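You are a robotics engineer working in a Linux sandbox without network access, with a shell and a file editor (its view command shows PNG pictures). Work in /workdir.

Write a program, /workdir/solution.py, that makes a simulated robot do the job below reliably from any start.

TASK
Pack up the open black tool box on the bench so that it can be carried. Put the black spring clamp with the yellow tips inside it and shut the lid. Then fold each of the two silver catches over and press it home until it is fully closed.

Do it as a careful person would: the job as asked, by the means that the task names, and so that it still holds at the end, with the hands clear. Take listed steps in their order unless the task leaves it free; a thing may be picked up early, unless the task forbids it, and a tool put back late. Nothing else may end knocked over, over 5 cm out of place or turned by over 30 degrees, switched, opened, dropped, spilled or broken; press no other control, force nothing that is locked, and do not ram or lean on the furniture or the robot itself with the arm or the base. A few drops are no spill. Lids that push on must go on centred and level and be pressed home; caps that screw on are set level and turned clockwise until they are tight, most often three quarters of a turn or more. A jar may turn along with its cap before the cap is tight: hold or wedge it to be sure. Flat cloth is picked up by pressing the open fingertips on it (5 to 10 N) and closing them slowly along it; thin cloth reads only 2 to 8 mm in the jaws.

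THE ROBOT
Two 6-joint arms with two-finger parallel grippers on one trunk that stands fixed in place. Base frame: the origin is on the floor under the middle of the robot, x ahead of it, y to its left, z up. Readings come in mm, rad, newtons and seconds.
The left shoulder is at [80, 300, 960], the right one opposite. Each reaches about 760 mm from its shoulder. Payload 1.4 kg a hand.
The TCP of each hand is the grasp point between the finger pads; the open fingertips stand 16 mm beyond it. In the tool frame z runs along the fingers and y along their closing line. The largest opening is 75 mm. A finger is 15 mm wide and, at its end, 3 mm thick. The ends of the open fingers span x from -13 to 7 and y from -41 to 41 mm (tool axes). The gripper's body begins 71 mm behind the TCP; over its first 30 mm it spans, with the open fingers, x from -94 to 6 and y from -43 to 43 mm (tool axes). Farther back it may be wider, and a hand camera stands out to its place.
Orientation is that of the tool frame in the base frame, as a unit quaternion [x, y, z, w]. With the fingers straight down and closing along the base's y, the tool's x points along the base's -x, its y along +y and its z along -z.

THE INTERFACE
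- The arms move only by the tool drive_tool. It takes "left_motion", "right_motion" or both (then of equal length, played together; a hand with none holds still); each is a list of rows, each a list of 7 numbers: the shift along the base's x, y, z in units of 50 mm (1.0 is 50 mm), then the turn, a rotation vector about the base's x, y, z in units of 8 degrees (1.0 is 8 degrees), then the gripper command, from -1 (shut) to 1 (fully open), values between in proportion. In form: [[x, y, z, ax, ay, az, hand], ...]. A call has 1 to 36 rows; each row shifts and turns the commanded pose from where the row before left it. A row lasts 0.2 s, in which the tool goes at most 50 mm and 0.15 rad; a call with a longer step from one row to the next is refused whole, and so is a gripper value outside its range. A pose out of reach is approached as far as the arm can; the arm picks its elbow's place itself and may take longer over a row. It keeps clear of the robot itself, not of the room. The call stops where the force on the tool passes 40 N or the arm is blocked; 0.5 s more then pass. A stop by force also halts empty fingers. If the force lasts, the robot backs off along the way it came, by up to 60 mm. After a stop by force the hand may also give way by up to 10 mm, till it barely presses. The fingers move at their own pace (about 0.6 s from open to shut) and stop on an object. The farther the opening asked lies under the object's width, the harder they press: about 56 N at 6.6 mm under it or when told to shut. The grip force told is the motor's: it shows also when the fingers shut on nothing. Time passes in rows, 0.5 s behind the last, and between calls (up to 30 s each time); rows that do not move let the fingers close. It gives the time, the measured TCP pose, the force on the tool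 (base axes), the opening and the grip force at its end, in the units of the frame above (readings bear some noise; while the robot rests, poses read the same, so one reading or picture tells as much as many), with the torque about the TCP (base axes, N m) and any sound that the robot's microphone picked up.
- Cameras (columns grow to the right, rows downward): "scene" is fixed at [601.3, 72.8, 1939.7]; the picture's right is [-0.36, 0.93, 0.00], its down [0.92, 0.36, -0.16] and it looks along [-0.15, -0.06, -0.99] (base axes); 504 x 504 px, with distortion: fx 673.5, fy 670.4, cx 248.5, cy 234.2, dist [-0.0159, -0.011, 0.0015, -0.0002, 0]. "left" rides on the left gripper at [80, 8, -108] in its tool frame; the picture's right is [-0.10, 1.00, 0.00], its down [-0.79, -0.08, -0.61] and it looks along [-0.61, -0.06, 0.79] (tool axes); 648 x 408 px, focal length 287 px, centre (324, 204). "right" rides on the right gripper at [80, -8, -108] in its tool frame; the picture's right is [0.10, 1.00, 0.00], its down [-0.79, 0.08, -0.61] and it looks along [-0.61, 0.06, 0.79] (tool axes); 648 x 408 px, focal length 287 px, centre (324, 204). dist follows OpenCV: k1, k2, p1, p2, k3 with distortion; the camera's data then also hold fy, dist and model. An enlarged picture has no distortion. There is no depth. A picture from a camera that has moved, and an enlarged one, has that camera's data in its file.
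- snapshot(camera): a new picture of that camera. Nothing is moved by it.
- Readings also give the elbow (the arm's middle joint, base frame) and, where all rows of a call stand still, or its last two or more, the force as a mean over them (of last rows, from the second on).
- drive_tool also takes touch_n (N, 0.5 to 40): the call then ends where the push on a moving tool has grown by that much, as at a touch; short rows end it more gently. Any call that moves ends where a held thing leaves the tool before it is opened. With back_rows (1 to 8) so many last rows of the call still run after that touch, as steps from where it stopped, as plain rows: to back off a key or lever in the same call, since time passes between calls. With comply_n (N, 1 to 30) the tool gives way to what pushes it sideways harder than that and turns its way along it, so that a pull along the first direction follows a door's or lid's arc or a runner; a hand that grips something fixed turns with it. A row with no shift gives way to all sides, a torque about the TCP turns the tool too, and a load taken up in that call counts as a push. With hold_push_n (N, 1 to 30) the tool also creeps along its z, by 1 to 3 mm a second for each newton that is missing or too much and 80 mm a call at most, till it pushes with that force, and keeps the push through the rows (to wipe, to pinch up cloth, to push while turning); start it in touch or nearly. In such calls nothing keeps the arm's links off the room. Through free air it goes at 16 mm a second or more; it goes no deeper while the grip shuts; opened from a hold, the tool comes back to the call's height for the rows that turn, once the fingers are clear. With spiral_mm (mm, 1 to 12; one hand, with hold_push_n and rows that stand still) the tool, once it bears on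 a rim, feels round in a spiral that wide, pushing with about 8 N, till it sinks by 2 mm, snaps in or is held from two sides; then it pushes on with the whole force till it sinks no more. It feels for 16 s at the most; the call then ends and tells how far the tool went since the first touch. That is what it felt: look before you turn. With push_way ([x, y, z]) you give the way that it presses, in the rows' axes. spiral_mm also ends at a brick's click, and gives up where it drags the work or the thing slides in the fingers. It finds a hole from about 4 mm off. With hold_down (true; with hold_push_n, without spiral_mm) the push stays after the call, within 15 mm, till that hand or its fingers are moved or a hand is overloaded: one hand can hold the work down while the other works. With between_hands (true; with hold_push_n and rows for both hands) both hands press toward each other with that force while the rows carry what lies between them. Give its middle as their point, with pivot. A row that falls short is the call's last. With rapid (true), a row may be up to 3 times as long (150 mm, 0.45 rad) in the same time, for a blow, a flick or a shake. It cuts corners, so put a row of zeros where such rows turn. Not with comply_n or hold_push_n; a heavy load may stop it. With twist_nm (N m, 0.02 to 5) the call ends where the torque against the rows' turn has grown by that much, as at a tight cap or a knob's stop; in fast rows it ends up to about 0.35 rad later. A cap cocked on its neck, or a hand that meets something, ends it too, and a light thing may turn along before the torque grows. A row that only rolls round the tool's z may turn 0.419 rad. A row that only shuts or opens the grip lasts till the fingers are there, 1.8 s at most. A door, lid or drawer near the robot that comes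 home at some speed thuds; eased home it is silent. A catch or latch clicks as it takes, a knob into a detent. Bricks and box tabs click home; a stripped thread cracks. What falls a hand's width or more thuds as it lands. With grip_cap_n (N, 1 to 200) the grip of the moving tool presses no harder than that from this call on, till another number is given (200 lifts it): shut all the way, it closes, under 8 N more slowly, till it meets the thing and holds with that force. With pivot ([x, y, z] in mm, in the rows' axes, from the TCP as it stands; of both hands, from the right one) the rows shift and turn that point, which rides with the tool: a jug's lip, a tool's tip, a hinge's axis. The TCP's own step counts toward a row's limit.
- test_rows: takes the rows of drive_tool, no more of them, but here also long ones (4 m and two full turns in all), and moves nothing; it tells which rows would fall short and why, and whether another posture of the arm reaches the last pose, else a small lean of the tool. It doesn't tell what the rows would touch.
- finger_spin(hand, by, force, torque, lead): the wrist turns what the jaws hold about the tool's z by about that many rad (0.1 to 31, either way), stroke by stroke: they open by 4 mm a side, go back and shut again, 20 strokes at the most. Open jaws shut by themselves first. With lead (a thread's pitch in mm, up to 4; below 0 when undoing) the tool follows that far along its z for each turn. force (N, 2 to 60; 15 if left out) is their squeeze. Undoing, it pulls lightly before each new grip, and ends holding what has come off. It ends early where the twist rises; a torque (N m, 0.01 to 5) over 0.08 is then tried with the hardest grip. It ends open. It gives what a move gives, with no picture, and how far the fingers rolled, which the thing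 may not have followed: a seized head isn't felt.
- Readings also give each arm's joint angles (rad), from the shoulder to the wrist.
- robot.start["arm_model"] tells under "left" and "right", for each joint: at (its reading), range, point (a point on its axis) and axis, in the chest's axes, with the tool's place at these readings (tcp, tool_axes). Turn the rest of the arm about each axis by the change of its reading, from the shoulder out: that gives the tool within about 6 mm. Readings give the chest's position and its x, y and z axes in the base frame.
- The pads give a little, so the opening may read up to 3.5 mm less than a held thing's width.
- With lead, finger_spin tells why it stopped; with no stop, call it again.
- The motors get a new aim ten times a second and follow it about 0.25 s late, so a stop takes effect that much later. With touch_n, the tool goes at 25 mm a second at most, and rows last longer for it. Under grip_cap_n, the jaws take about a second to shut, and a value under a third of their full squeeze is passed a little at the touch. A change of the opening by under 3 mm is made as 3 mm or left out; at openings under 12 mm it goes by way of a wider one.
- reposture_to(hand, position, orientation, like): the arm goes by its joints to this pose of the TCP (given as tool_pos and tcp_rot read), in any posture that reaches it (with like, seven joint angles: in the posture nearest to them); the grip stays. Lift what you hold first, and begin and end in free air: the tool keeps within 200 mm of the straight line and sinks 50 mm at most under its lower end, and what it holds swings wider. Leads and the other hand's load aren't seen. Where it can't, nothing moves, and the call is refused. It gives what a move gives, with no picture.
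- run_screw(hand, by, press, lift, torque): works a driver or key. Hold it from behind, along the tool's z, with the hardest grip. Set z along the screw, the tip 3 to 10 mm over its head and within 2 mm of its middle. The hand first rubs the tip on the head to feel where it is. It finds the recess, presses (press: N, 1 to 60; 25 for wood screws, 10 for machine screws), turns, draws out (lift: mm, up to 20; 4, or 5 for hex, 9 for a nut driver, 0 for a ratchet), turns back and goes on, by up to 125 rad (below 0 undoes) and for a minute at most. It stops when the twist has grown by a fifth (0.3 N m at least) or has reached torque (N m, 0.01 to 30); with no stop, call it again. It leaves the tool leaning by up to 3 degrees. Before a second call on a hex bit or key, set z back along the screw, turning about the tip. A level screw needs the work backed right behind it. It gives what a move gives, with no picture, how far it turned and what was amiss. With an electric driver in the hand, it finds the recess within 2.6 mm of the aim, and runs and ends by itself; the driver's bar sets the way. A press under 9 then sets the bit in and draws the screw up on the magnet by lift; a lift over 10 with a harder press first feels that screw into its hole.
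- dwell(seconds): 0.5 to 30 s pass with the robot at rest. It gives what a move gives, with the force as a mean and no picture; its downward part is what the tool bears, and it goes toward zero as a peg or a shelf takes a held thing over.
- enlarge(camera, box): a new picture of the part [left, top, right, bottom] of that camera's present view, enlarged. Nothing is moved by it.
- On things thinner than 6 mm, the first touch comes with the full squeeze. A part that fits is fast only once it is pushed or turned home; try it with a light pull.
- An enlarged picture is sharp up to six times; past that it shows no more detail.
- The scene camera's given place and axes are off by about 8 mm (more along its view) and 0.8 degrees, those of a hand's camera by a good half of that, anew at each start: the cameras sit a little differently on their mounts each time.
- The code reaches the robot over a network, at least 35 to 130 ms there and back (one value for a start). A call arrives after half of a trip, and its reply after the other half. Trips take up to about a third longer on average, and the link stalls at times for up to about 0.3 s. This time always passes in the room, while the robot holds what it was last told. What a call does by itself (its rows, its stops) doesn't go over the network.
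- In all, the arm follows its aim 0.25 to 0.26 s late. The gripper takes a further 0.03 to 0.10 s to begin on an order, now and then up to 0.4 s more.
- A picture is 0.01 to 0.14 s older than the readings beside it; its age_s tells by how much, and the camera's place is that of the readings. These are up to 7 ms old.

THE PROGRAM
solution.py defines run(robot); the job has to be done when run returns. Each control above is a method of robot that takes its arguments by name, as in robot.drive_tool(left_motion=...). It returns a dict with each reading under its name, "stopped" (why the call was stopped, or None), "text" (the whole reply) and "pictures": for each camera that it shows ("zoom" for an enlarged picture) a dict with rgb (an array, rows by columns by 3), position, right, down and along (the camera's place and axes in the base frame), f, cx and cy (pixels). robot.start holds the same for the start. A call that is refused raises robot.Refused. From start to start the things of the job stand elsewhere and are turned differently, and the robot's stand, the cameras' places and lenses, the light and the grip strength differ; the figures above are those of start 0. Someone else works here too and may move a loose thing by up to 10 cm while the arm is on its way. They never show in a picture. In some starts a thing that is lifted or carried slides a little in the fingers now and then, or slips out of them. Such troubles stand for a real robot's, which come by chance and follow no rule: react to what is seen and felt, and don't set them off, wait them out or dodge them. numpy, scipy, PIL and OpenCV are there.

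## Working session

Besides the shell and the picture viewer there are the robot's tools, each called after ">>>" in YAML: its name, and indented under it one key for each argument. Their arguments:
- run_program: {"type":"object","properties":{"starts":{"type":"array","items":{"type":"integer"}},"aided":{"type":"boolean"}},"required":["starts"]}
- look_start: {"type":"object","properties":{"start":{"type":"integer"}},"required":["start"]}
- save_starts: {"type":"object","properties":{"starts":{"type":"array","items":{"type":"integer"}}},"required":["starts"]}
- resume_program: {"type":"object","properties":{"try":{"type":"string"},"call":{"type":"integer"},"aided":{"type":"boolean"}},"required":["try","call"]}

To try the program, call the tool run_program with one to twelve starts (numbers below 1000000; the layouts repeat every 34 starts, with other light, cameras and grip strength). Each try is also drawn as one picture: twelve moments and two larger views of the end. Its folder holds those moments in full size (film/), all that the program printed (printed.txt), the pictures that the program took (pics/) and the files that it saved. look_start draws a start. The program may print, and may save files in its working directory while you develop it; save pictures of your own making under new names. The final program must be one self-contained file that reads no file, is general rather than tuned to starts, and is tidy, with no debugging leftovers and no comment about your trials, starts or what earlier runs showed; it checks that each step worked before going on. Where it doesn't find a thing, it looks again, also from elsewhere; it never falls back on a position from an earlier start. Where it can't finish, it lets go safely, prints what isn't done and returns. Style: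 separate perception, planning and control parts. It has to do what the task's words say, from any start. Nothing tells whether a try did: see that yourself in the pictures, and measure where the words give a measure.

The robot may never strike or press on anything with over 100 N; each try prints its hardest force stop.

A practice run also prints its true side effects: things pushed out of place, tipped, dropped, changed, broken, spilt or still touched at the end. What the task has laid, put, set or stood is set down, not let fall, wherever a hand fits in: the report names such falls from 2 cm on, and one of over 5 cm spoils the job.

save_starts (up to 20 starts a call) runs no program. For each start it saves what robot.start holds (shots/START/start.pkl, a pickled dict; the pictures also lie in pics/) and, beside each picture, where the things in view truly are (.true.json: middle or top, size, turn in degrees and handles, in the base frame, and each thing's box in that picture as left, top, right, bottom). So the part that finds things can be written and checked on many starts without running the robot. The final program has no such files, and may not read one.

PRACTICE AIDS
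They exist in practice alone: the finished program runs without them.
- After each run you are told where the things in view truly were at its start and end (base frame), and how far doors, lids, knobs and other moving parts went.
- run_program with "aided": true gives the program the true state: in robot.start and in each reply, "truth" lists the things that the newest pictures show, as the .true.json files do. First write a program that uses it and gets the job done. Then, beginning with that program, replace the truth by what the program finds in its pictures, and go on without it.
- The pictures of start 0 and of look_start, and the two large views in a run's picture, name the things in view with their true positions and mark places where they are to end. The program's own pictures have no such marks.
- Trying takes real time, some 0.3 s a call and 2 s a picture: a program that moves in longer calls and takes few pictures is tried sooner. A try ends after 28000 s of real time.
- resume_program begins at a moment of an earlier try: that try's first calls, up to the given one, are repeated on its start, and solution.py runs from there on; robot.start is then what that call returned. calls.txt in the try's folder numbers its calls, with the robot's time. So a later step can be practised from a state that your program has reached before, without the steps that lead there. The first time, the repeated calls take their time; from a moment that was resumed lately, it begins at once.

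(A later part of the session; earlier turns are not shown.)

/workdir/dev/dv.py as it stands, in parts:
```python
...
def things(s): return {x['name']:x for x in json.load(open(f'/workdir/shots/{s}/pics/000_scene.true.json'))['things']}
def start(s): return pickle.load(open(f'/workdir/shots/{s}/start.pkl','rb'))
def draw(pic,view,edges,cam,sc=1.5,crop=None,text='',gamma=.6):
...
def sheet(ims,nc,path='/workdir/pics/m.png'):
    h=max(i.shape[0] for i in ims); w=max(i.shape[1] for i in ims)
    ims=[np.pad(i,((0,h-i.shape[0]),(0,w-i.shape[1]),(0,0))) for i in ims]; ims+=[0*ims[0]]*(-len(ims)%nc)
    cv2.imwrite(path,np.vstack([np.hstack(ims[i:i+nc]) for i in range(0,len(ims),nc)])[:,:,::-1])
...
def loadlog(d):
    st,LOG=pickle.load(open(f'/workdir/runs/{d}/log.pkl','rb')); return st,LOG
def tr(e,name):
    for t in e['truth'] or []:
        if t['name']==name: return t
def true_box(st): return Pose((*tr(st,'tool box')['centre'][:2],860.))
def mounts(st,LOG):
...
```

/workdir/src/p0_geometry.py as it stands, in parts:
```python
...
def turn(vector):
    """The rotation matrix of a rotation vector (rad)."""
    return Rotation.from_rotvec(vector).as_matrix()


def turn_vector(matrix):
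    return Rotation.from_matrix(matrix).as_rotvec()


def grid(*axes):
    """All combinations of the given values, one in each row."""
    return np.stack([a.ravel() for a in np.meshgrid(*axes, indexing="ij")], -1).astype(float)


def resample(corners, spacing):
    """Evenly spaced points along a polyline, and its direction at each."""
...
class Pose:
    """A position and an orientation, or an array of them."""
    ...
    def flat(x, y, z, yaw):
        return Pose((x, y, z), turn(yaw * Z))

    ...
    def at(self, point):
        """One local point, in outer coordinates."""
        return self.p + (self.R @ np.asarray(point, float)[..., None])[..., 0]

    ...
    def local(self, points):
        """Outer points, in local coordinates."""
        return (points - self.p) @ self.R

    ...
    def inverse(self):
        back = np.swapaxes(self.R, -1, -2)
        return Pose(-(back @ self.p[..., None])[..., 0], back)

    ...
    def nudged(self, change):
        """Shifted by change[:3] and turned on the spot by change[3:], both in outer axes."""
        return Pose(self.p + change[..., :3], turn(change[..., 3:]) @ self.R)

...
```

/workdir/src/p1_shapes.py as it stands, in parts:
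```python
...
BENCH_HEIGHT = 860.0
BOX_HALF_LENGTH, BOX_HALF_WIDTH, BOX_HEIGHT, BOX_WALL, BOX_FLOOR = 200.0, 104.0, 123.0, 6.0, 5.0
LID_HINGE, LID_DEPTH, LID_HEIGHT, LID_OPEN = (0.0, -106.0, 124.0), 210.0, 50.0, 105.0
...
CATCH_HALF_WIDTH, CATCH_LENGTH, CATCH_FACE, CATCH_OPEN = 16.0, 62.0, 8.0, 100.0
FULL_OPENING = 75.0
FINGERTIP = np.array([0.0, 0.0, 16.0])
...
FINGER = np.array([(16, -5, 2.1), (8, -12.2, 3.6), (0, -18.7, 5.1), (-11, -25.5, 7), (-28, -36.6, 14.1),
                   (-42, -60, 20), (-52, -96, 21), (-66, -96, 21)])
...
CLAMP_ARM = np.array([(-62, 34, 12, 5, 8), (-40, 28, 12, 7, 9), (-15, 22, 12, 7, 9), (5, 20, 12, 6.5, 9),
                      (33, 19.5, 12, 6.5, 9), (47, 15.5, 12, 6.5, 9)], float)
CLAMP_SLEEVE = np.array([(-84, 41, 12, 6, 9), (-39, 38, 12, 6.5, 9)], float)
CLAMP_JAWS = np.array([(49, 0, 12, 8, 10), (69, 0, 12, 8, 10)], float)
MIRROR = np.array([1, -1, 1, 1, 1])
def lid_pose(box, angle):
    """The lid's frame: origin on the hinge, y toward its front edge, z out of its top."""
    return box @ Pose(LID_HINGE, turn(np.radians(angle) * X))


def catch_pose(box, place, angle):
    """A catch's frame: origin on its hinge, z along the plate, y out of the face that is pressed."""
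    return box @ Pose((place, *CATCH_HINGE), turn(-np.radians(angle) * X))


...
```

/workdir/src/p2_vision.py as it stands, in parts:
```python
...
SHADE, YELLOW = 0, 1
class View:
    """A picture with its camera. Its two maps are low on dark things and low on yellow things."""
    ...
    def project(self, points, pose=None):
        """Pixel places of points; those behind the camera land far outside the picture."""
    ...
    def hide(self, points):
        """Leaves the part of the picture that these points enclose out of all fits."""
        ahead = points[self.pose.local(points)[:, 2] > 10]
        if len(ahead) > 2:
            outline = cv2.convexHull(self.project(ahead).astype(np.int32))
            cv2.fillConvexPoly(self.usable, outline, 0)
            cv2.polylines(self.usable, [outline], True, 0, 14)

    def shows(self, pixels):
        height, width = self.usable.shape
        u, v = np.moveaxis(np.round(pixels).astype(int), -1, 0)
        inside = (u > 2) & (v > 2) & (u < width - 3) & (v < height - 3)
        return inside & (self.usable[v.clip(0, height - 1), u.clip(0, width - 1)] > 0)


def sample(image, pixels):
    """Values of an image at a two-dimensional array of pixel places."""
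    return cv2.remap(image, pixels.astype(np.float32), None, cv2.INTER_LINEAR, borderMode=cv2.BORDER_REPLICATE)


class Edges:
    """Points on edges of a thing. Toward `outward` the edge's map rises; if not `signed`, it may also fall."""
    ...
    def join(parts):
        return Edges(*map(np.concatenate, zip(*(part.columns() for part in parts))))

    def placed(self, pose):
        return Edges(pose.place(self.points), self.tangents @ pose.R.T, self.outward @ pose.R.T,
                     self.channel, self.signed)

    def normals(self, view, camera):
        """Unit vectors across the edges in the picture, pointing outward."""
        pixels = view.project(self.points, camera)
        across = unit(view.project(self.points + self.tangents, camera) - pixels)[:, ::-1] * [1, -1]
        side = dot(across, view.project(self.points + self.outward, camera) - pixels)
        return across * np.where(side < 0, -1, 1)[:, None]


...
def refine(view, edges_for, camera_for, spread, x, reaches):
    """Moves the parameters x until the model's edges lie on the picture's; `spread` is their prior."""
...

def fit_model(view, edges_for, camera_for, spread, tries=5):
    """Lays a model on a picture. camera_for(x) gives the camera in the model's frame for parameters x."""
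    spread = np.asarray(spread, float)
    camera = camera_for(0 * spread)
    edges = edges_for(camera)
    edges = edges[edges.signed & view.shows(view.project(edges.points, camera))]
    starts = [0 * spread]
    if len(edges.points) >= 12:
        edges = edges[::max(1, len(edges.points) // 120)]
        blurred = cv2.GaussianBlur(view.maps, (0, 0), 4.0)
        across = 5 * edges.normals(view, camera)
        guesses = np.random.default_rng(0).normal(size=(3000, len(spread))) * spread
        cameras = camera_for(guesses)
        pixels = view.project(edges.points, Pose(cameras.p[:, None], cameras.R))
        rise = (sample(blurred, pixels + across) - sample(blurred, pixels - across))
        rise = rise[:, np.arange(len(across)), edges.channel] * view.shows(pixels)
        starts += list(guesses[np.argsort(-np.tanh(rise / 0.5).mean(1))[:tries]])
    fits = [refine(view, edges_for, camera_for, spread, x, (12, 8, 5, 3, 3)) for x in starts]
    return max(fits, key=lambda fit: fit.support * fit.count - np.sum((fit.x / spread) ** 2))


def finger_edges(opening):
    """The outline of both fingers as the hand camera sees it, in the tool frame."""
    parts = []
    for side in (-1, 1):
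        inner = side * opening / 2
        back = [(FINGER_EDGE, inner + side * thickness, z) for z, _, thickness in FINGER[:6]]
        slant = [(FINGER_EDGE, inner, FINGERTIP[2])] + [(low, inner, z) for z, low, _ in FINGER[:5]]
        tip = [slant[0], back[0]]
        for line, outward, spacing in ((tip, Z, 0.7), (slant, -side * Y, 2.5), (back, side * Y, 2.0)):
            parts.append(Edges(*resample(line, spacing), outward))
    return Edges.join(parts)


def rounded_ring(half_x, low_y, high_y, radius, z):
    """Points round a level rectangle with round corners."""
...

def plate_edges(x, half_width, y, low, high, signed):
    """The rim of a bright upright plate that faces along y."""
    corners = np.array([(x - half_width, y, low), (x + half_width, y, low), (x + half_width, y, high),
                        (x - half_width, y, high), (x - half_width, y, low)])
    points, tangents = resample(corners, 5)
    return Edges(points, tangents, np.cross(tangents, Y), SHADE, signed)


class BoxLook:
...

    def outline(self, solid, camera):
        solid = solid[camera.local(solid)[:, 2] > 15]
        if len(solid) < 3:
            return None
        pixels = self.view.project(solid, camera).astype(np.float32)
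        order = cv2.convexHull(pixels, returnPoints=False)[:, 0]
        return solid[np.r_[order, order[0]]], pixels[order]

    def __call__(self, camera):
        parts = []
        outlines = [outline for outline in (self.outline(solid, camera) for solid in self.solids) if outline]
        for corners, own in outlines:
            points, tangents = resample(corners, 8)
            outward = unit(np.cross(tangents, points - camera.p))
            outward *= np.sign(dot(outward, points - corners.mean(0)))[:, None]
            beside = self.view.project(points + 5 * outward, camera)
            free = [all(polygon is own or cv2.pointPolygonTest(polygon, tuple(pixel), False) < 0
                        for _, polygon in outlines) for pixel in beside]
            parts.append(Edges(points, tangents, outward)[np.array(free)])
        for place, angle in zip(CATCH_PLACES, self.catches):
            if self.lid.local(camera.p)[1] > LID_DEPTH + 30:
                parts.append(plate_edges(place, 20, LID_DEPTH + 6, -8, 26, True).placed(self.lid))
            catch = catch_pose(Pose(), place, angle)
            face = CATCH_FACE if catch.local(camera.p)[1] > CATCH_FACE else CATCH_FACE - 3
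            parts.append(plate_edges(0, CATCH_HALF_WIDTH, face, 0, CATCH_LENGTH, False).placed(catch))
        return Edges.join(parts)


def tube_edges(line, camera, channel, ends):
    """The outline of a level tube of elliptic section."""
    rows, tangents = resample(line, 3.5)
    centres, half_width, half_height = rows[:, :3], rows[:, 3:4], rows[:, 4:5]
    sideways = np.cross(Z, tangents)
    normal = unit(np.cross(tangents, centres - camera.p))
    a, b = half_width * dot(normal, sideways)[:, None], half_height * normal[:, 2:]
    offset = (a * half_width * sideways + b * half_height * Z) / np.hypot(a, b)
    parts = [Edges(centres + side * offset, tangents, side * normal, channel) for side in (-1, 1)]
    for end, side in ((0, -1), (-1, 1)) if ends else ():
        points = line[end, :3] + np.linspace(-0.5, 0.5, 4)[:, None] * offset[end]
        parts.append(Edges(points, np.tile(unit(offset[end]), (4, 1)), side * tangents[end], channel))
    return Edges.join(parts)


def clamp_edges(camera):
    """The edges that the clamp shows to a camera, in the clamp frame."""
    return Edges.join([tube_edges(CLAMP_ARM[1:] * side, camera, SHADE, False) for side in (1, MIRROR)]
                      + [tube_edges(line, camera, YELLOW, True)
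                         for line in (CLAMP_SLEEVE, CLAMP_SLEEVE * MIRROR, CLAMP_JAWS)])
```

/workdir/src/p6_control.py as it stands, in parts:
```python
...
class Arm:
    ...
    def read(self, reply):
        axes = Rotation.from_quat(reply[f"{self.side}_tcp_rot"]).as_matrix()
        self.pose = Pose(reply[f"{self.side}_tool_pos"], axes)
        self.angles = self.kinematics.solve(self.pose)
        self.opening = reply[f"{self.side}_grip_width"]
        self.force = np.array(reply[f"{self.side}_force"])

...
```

View /workdir/pics/m.png

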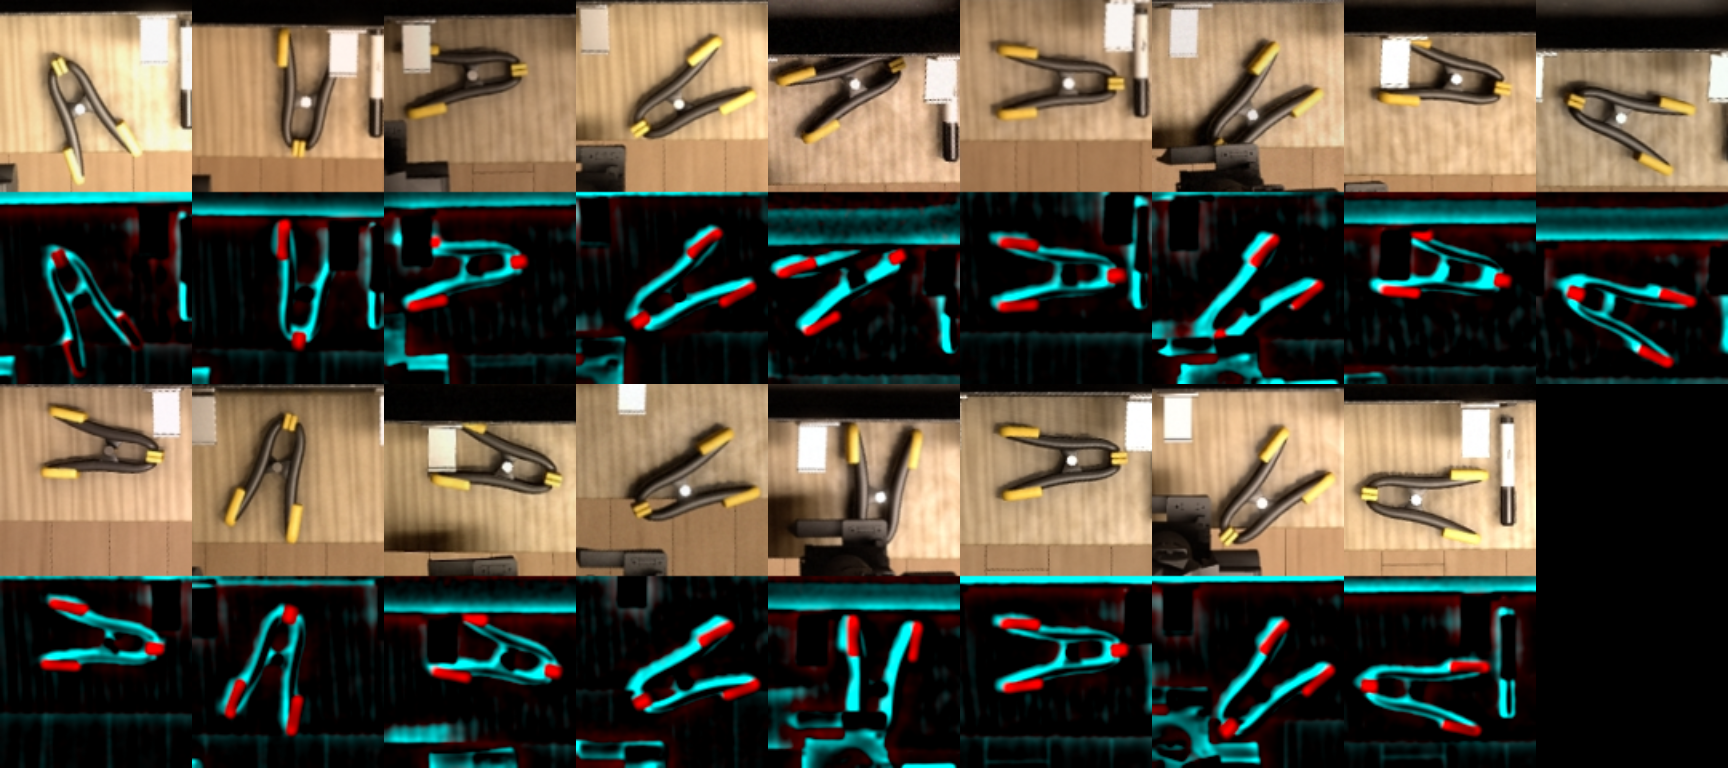

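```bash
cd /workdir; python3 - <<'E'
p=open('src/p1_shapes.py').read()
a=p.index("BOX_HALF_LENGTH,"); b=p.index("FULL_OPENING =")
p=p[:a]+'''BOX_HALF_LENGTH, BOX_HALF_WIDTH, BOX_HEIGHT, BOX_FLOOR = 196.0, 100.5, 121.5, 6.0
BOX_TAPER, BOX_WALL = 5.7, 4.0
LID_HINGE, LID_OPEN = (0.0, -106.0, 124.0), 105.0
LID_HALF_LENGTH, LID_DEPTH, LID_HEIGHT = 199.0, 207.0, 54.0
LID_HANDLE = (-85.0, 90.0, 50.0), (85.0, 120.0, 82.0)
CATCH_PLACES, CATCH_HINGE, CATCH_OPEN = (-112.0, 112.0), (107.0, 91.0), 100.0
CATCH_HALF_WIDTH, CATCH_LENGTH, CATCH_FACE = 16.6, 62.0, 7.0
'''+p[b:]
open('src/p1_shapes.py','w').write(p)
p=open('src/p2_vision.py').read()
a=p.index("def fit_model("); b=p.index("def finger_edges(")
p=p[:a]+'''def fit_model(view, edges_for, camera_for, spread, guesses=None, tries=5):
    """Lays a model on a picture. camera_for(x) gives the camera in the model's frame for parameters x."""
    spread = np.asarray(spread, float)
    if guesses is None:
        guesses = np.random.default_rng(0).normal(size=(3000, len(spread))) * spread
    camera = camera_for(0 * spread)
    edges = edges_for(camera)
    edges = edges[edges.signed & view.shows(view.project(edges.points, camera))]
    starts = [0 * spread]
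    if len(edges.points) >= 12:
        edges = edges[::max(1, len(edges.points) // 120)]
        blurred = cv2.GaussianBlur(view.maps, (0, 0), 4.0)
        across = 5 * edges.normals(view, camera)
        cameras = camera_for(guesses)
        pixels = view.project(edges.points, Pose(cameras.p[:, None], cameras.R))
        rise = sample(blurred, pixels + across) - sample(blurred, pixels - across)
        rise = rise[:, np.arange(len(across)), edges.channel] * view.shows(pixels)
        starts += list(guesses[np.argsort(-np.tanh(rise / 0.5).mean(1))[:tries]])
    fits = [refine(view, edges_for, camera_for, spread, x, (12, 8, 5, 3, 3)) for x in starts]
    return max(fits, key=lambda fit: fit.support * fit.count - np.sum((fit.x / spread) ** 2))


'''+p[b:]
a=p.index("def plate_edges("); b=p.index("    def outline(self")
p=p[:a]+'''def plate_edges(x, half_width, y, low, high, sides=(0, 1, 2, 3), signed=True):
    """The rim of a bright upright plate that faces along y; its sides count from the lower one."""
    corners = np.array([(x - half_width, y, low), (x + half_width, y, low), (x + half_width, y, high),
                        (x - half_width, y, high), (x - half_width, y, low)])
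    lines = (resample(corners[side:side + 2], 4) for side in sides)
    return Edges.join([Edges(points, tangents, np.cross(tangents, Y), SHADE, signed) for points, tangents in lines])


class BoxLook:
    """The edges that the box shows to a camera, in the box frame."""

    def __init__(self, view, lid, catches):
        self.view, self.lid, self.catches = view, lid_pose(Pose(), lid), catches
        body = [rounded_ring(BOX_HALF_LENGTH - inset, inset - BOX_HALF_WIDTH, BOX_HALF_WIDTH - inset, 5, z)
                for inset, z in ((BOX_TAPER, 0), (0, BOX_HEIGHT))]
        cover = [rounded_ring(LID_HALF_LENGTH - inset, 2 + inset, LID_DEPTH - inset, 11, z)
                 for inset, z in ((0, 3), (3.2, LID_HEIGHT - 5.4), (8.6, LID_HEIGHT))]
        self.solids = np.vstack(body), self.lid.place(np.vstack(cover))

'''+p[b:]
a=p.index("        for place, angle in zip(CATCH_PLACES, self.catches):"); b=p.index("def tube_edges(")
p=p[:a]+'''        for place, angle in zip(CATCH_PLACES, self.catches):
            if self.lid.local(camera.p)[1] > LID_DEPTH + 30:
                parts.append(plate_edges(place, 19.7, LID_DEPTH + 4.3, -12.5, 22.4).placed(self.lid))
            if camera.p[1] > BOX_HALF_WIDTH + 80 and angle > 80:
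                parts.append(plate_edges(place, 23, CATCH_HINGE[0], 96, 125, (1, 2, 3)))
            if camera.p[1] > BOX_HALF_WIDTH:
                plate = plate_edges(0, CATCH_HALF_WIDTH, CATCH_FACE, 6, CATCH_LENGTH - 4, (1, 3), signed=False)
                parts.append(plate.placed(catch_pose(Pose(), place, angle)))
        return Edges.join(parts)


'''+p[b:]
open('src/p2_vision.py','w').write(p)
E
cat > src/p3_finding.py <<'E'


class Sighting:
    """Where a thing was seen, how the camera is truly turned against its reading, and how well that fits."""

    def __init__(self, pose, twist, fit):
        self.pose, self.twist, self.support, self.count = pose, twist, fit.support, fit.count
        self.doubt = np.sqrt(np.trace(fit.covariance[:3, :3]))


def locate(view, pivot, edges_for, guess, spread, guesses=None):
    """Fits a level thing near a guess. The spread is of its x, y, z and yaw and of the camera's turn about a pivot."""

    def thing(x):
        return Pose(guess.p + x[..., :3], turn(x[..., 3:4] * Z) @ guess.R)

    def camera_for(x):
        twist = turn(x[..., 4:])
        return thing(x).inverse() @ Pose(pivot + twist @ (view.pose.p - pivot), twist @ view.pose.R)

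    fit = fit_model(view, edges_for, camera_for, spread, guesses)
    return Sighting(thing(fit.x), turn(fit.x[4:]), fit)


def fit_mount(view, hand, opening):
    """The camera's true place on the hand, from where it sees the fingers, and how well that fits."""
    mount, edges = hand.inverse() @ view.pose, finger_edges(opening)
    fit = fit_model(view, lambda camera: edges, mount.nudged, (4, 4, 4, 0.007, 0.007, 0.007))
    return mount.nudged(fit.x), fit.support


def hide_hand(view, hand, opening):
    for side in (-1, 1):
        view.hide(hand.place([(x, side * (opening / 2 + y), z) for z, low, thickness in FINGER
                              for x in (low, FINGER_EDGE) for y in (0, thickness)]))
    view.hide(hand.place(grid([-96, FINGER_EDGE], [-55, 55], [-64, -100])))


def hide_box(view, box, lid, catches):
    for solid in BoxLook(view, lid, catches).solids:
        view.hide(box.place(solid))
    for place, angle in zip(CATCH_PLACES, catches):
        plate = grid([-CATCH_HALF_WIDTH, CATCH_HALF_WIDTH], [CATCH_FACE], [0, CATCH_LENGTH])
        view.hide(catch_pose(box, place, angle).place(plate))


def search_box(view, lid, catches):
    """Looks for the box all over the part of the bench that the arms reach, in the scene camera's view."""
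    middle = Pose((560, 0, BENCH_HEIGHT))
    guesses = grid(np.arange(-180, 181, 12), np.arange(-240, 241, 12), [0], np.radians(np.arange(-36, 37, 4)), [0], [0], [0])
    look = BoxLook(view, lid, catches)
    rough = locate(view, middle.p, look, middle, (150, 150, 5, 0.5, 0.002, 0.002, 0.002), guesses)
    return locate(view, rough.pose.p, look, rough.pose, (10, 10, 10, 0.03, 0.01, 0.01, 0.001))


def plan_view(view, centre, half_size, cell):
    """A picture's maps and usable part as seen from straight above on a level square; rows run along y."""
    steps = np.arange(-half_size, half_size + cell / 2, cell)
    points = centre + np.stack([*np.meshgrid(steps, steps), np.zeros((len(steps), len(steps)))], -1)
    pixels = view.project(points)
    return points, sample(view.maps, pixels), view.shows(pixels)


def clamp_guesses(view, centre, half_size, channels, count=4, cell=3.0):
    """The poses around a point at which the picture looks most like the clamp."""
    points, maps, usable = plan_view(view, centre + CLAMP_JAWS[0, 2] * Z, half_size + 90, cell)
    narrow = cv2.morphologyEx(maps, cv2.MORPH_BLACKHAT, cv2.getStructuringElement(cv2.MORPH_ELLIPSE, (11, 11)))
    narrow = cv2.GaussianBlur(np.clip(narrow / [1.0, 0.7], 0, 1) * usable[..., None], (0, 0), 1.0)
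    lines = {SHADE: (CLAMP_ARM[1:], CLAMP_ARM[1:] * MIRROR), YELLOW: (CLAMP_SLEEVE, CLAMP_SLEEVE * MIRROR, CLAMP_JAWS)}
    yaws, reach = np.radians(np.arange(0, 360, 6)), int(100 / cell)
    scores = np.zeros((len(yaws),) + usable.shape)
    for channel in channels:
        for line in lines[channel]:
            spots = resample(line, 4)[0][:, :3]
            for score, yaw in zip(scores, yaws):
                columns, rows, _ = np.round(spots @ turn(yaw * Z).T / cell).astype(int).T + reach
                kernel = np.zeros((2 * reach + 1,) * 2)
                np.add.at(kernel, (rows, columns), 1 / len(spots))
                score += cv2.filter2D(narrow[..., channel], -1, kernel, borderType=cv2.BORDER_CONSTANT)
    guesses = []
    for _ in range(count):
        index, row, column = np.unravel_index(np.argmax(scores), scores.shape)
        guesses.append(Pose.flat(*points[row, column, :2], centre[2], yaws[index]))
        alike = np.cos(yaws - yaws[index]) > 0.85
        scores[alike, max(row - 8, 0):row + 9, max(column - 8, 0):column + 9] = 0
    return guesses


def search_clamp(view, pivot, centre, half_size, twist, in_box=False):
    """Looks for the clamp around a point of the bench or, by its yellow parts alone, of the box's floor."""
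    channels = (YELLOW,) if in_box else (SHADE, YELLOW)

    def edges_for(camera):
        edges = clamp_edges(camera)
        return edges[np.isin(edges.channel, channels)]

    sightings = [locate(view, guess.p if pivot is None else pivot, edges_for, guess, (8, 8, 6, 0.08, twist, twist, 0.001))
                 for guess in clamp_guesses(view, centre, half_size, channels)]
    return max(sightings, key=lambda sighting: sighting.support * sighting.count)
E
cd dev; cat > t.py <<'E'
from dv import *
for s in range(34):
    pic=start(s)['pictures']['scene']; v=View(pic); T=things(s); t=time.time()
    b=search_box(v,105,(100,100)); t1=time.time(); hide_box(v,b.pose,105,(100,100))
    c=search_clamp(v,None,b.pose.at((0,200,0)),260,.005); err=b.pose.p-(*T['tool box']['centre'][:2],860)
    tc=T['spring clamp']; 
    print(s,err,round(np.degrees(b.pose.yaw),1),round(b.support,2),b.count,'|',(c.pose.at((-7,0,0))-err-tc['centre'])[:2],round((np.degrees(c.pose.yaw-b.pose.yaw)-tc['yaw']+180)%360-180,1),round(c.support,2),c.count,round(t1-t,1),round(time.time()-t1,1))
E
python3 t.py
```

```text
0 [-0.2 11.2 -0. ] -0.6 0.82 373 | [-18.4   7.6] -0.0 0.69 188 0.7 1.0
1 [-15.3  18.1   9.1] -0.4 0.79 411 | [17.6 10.8] 4.9 0.56 188 0.6 1.0
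2 [ 2.9 -8.4  8.1] 0.7 0.82 376 | [19.5  5.5] 1.1 0.78 135 0.5 1.0
3 [-10.9  12.9  20.2] -0.8 0.81 373 | [ -3.3 -20.2] 0.7 0.76 188 0.5 1.0
4 [-17.   -5.1   4.4] -0.6 0.82 433 | [ -1.8 -21.6] 0.8 0.71 151 0.7 1.0
5 [-3.9 -3.6  6.2] 0.1 0.76 515 | [ 9.  12.2] 3.7 0.65 188 0.8 1.1
6 [  3.1 -15.1   1.1] -0.1 0.81 377 | [ 8.4 14.2] 4.2 0.61 188 0.6 1.1
7 [17.5  3.8 -1.1] -0.1 0.77 496 | [21. -5.] -0.0 0.76 188 0.8 1.1
8 [-13.3   6.   -3.7] -0.2 0.79 411 | [ -8.  -17.1] 0.4 0.71 156 0.7 1.1
9 [ 9.2 13.4  0.7] -0.2 0.76 493 | [13.1  9.5] 3.1 0.64 188 0.8 1.0
10 [ 1.9  2.7 14.2] -0.1 0.82 383 | [ -0.8 -21.9] 0.8 0.76 188 0.6 1.1
11 [ -1.9 -14.8  -7.9] 0.1 0.83 395 | [ -4.5 -26.9] -5.6 0.64 176 0.7 1.0
12 [-9.   0.4 -1. ] -0.3 0.77 389 | [12.7 11.5] 5.2 0.54 188 0.7 1.0
13 [ 0.4 -3.6  2.4] 0.3 0.82 435 | [-25.1 -12.5] -5.0 0.61 188 0.6 1.0
14 [-0.2 -3.7  9.5] 0.0 0.79 400 | [  7.6 -20.6] 0.5 0.78 146 0.6 1.0
15 [ 7.4 -0.4 -0.8] 0.3 0.82 374 | [ 9.4 13.7] 7.0 0.59 188 0.5 1.0
16 [-9.   4.7 17.4] 0.1 0.8 411 | [-6.7 20.5] 0.6 0.82 188 0.5 1.0
17 [10.1  2.1 -1.9] -0.1 0.83 411 | [ 14.1 -17.9] -0.3 0.82 154 0.5 1.0
18 [  2.1 -14.8 -28.4] 0.1 0.81 379 | [  1.9 -22.2] -0.1 0.69 186 0.6 1.0
19 [-11.9   5.7  -3.4] 0.6 0.83 403 | [-3.6 22.9] -0.2 0.77 188 0.6 1.0
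20 [ 4.6 -2.5  4.7] -0.4 0.75 477 | [-24.5  -8.4] -5.0 0.61 188 0.6 1.0
21 [-6.5 -1.3  0.2] -0.2 0.82 388 | [21.7 -0.9] 0.3 0.63 150 0.7 1.0
22 [18.9 -3.3 16.8] 0.2 0.82 383 | [  4.8 -21.2] 0.6 0.8 136 0.6 0.9
23 [5.9 3.9 3.2] 0.4 0.8 336 | [-9.9 20.1] -0.4 0.8 188 0.7 1.0
24 [ 11.2 -12.5   1.6] -0.1 0.77 367 | [ 5.  15.4] 5.2 0.53 188 0.6 1.0
25 [18.3 -6.1  4.8] -0.6 0.8 382 | [ 6.2 22.1] -0.5 0.64 185 0.5 1.0
26 [-5.1  6.5 13.2] 0.5 0.74 342 | [14.7  0.3] 6.1 0.53 178 0.7 0.9
27 [ 2.1 12.6 -9. ] -0.6 0.78 411 | [ 6.  17.6] 5.6 0.56 188 0.6 1.0
28 [ 9.  -5.3 13.1] 0.0 0.83 464 | [ -2.1 -19.6] 0.8 0.72 183 0.5 0.9
29 [ -2.9  -0.7 -15.3] -0.2 0.75 515 | [-20.9 -18.1] -3.9 0.62 188 0.6 1.0
30 [ 3.4  3.  16. ] -0.2 0.85 383 | [12.2 10.8] 4.9 0.62 188 0.6 1.0
31 [-3.  -7.6 -5.2] -0.6 0.73 457 | [-23.2 -13.9] -5.1 0.54 188 0.7 1.0
32 [-21.8   1.5   7.7] -0.2 0.83 404 | [-1.1 22. ] -0.0 0.74 188 0.5 0.9
33 [-0.8  6.4 15.7] -0.2 0.83 384 | [ 11.4 -19.2] -0.1 0.82 182 0.7 1.0
```

```bash
cd /workdir/dev; cat > t.py <<'E'
from dv import *
ims=[]
for d in ('010_start0','010_start1','010_start5','010_start9'):
    st,LOG=loadlog(d); box=true_box(st); M=mounts(st,LOG); c=np.r_[tr(st,'spring clamp')['centre'][:2],860]; print(tr(st,'spring clamp'))
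    for e in LOG:
        if e['tag'] not in ('clamp','clamp2'): continue
        hand=Pose(*e['pose']); m=M[e['side']][0]; v=View(e['pic'],hand@m); hide_hand(v,hand,e['w'])
        s=search_clamp(v,hand.p,c,60,.04); cam=s.pose.inverse()@Pose(hand.p,s.twist@hand.R)@m
        print(d,e['tag'],s.pose.p-c,np.degrees(s.pose.yaw).round(1),np.degrees(turn_vector(s.twist)),round(s.support,2),s.count,round(s.doubt,1))
        px=v.project(np.array([[-10,0,10.]]),cam)[0]
        ims.append(draw(e['pic'],v,clamp_edges(cam),cam,1.5,(px[0]-160,px[1]-140,px[0]+160,px[1]+140),d))
sheet(ims,4)
E
python3 t.py
```

```text
{'name': 'spring clamp', 'centre': [617.0, 238.0, 873.0], 'size': [152.0, 43.0, 23.0], 'yaw': -115.0, 'tilt': 2, 'foot_top_z': [858.0, 887.0], 'handles': [[613.0, 280.0, 871.0]]}
010_start0 clamp [-19.7   2.1   2. ] -114.9 [ 0.7 -0.2  0. ] 0.6 163 4.5
010_start0 clamp2 [-21.2   0.7   3.4] -117.4 [ 0.7  0.3 -0. ] 0.45 156 3.1
{'name': 'spring clamp', 'centre': [520.0, 127.0, 872.0], 'size': [152.0, 43.0, 23.0], 'yaw': 126.0, 'tilt': 2, 'foot_top_z': [859.0, 886.0], 'handles': [[559.0, 111.0, 871.0]]}
010_start1 clamp [15.1 19.9 -3.3] 127.3 [-0.2 -0.8 -0. ] 0.57 152 4.5
010_start1 clamp2 [ 3.9 21.3 -1.7] 128.7 [-0.3 -0.7  0. ] 0.38 138 4.8
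{'name': 'spring clamp', 'centre': [552.0, 118.0, 872.0], 'size': [152.0, 43.0, 23.0], 'yaw': 143.0, 'tilt': 2, 'foot_top_z': [859.0, 886.0], 'handles': [[594.0, 114.0, 871.0]]}
010_start5 clamp [ 7.8 22.9 -1.3] 144.5 [-0.9 -0.8 -0. ] 0.61 151 5.2
010_start5 clamp2 [ 3.7 28.  -2. ] 147.5 [ 0.7  0.2 -0. ] 0.35 161 4.0
{'name': 'spring clamp', 'centre': [591.0, 222.0, 872.0], 'size': [152.0, 43.0, 23.0], 'yaw': 124.0, 'tilt': 2, 'foot_top_z': [859.0, 886.0], 'handles': [[629.0, 204.0, 871.0]]}
010_start9 clamp [13.9 14.9 -4.4] 124.6 [-1.  -0.7  0. ] 0.49 149 5.5
010_start9 clamp2 [ 4.8 16.5 -3.5] 127.7 [ 0.4 -0.5 -0. ] 0.35 155 4.5
```

View /workdir/pics/m.png

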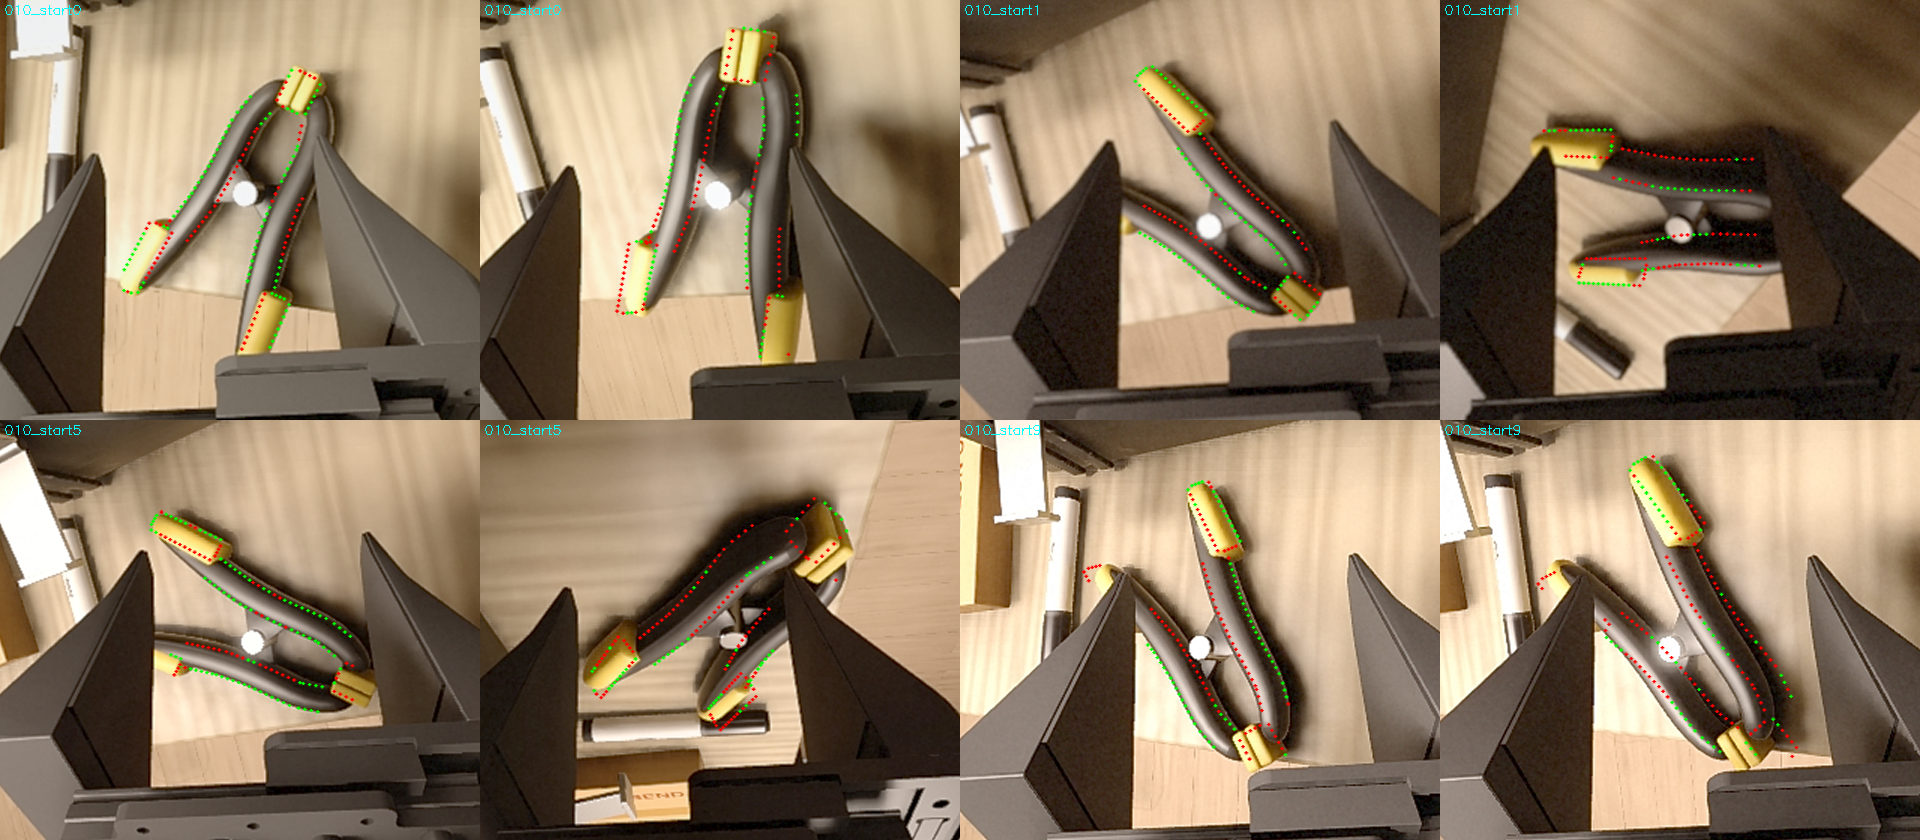

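```bash
cd /workdir/dev; cat > t.py <<'E'
from dv import *
ims=[]
for s in (10,16,32,33,1,13,15,24):
    pic=start(s)['pictures']['scene']; v=View(pic); T=things(s)
    c=search_clamp(v,None,np.r_[T['spring clamp']['centre'][:2],860],60,.005)
    xs=np.arange(-110,110,.5); P=c.pose.place(np.stack([*np.meshgrid(xs,xs[80:-80]),np.full((280,440),12.)],-1).reshape(-1,3)).reshape(280,440,3)
    im=(255*(sample(pic['rgb'],v.project(P))/255.)**.7).astype(np.uint8)
    for l in (CLAMP_ARM,CLAMP_ARM*MIRROR,CLAMP_SLEEVE,CLAMP_SLEEVE*MIRROR,CLAMP_JAWS):
        cv2.polylines(im,[np.round((l[:,:2]+[110,70])*2).astype(np.int32)],False,(0,255,0),1)
    cv2.putText(im,f"{s} {T['spring clamp']['yaw']}",(4,14),0,.5,(0,0,255)); ims.append(im)
sheet(ims,4)
E
python3 t.py
```

```text
(no output)
```

View /workdir/pics/m.png

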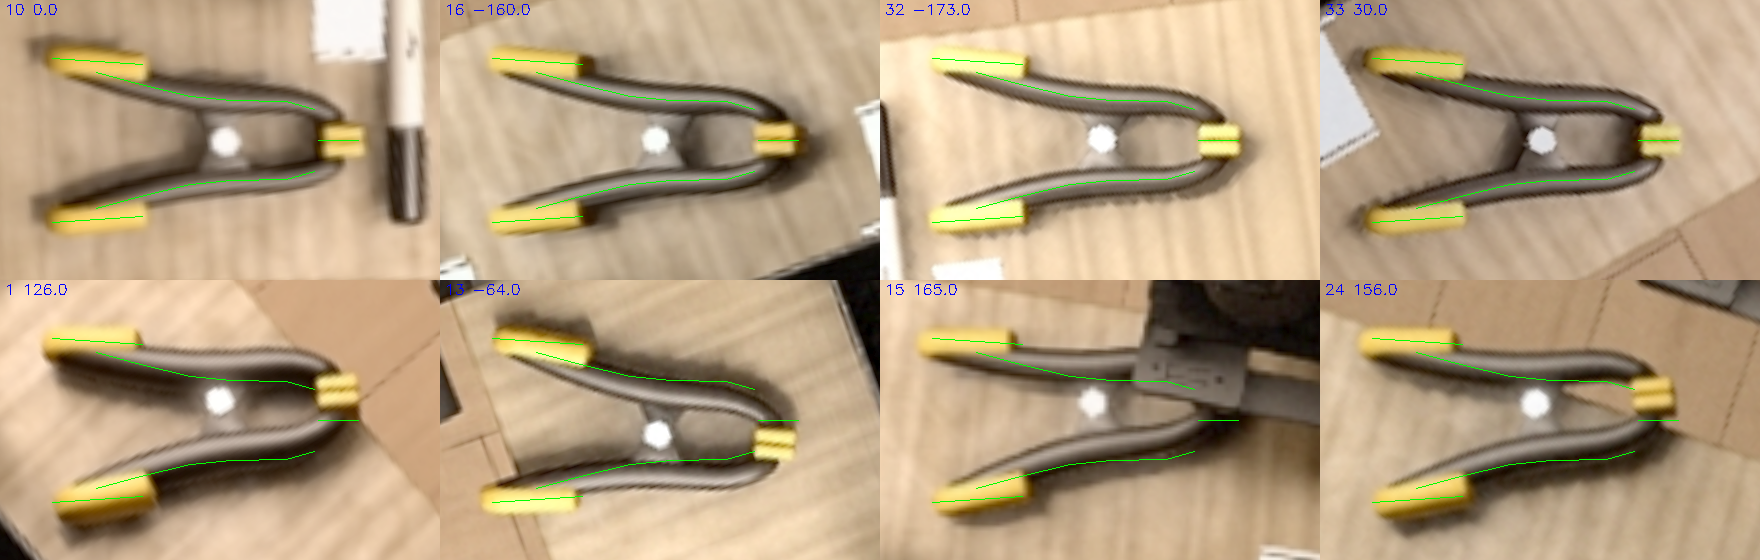

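```bash
cd /workdir/dev; cat > t.py <<'E'
from dv import *
ims=[]
for s in (24,13):
    pic=start(s)['pictures']['scene']; v=View(pic); T=things(s); c=np.r_[T['spring clamp']['centre'][:2],860]
    for g in clamp_guesses(v,c,60,(0,1),2):
        sg=locate(v,g.p,clamp_edges,g,(8,8,6,.08,.005,.005,.001)); print(s,g.p,np.degrees(g.yaw),sg.pose.p,np.degrees(sg.pose.yaw),sg.support,sg.count)
        for p in (g,sg.pose):
            cam=p.inverse()@v.pose; px=v.project(np.array([[-10,0,10.]]),cam)[0]
            ims.append(draw(pic,v,clamp_edges(cam),cam,3,(px[0]-70,px[1]-70,px[0]+70,px[1]+70)))
sheet(ims,4)
E
python3 t.py
```

```text
24 [546. 166. 860.] 156.0 [541.6 165.5 859.3] 160.96872133021975 0.5316174457654145 188
24 [564. 154. 860.] -59.999999999999986 [557.5 147.  858.4] -47.72730834850959 0.3818170071668042 188
13 [590. 218. 860.] -66.00000000000003 [589.  216.5 860.2] -68.75592239894505 0.6064684212502289 188
13 [542. 329. 860.] 114.00000000000001 [540.3 330.  860.2] 116.07977923548432 0.383408224751752 188
```

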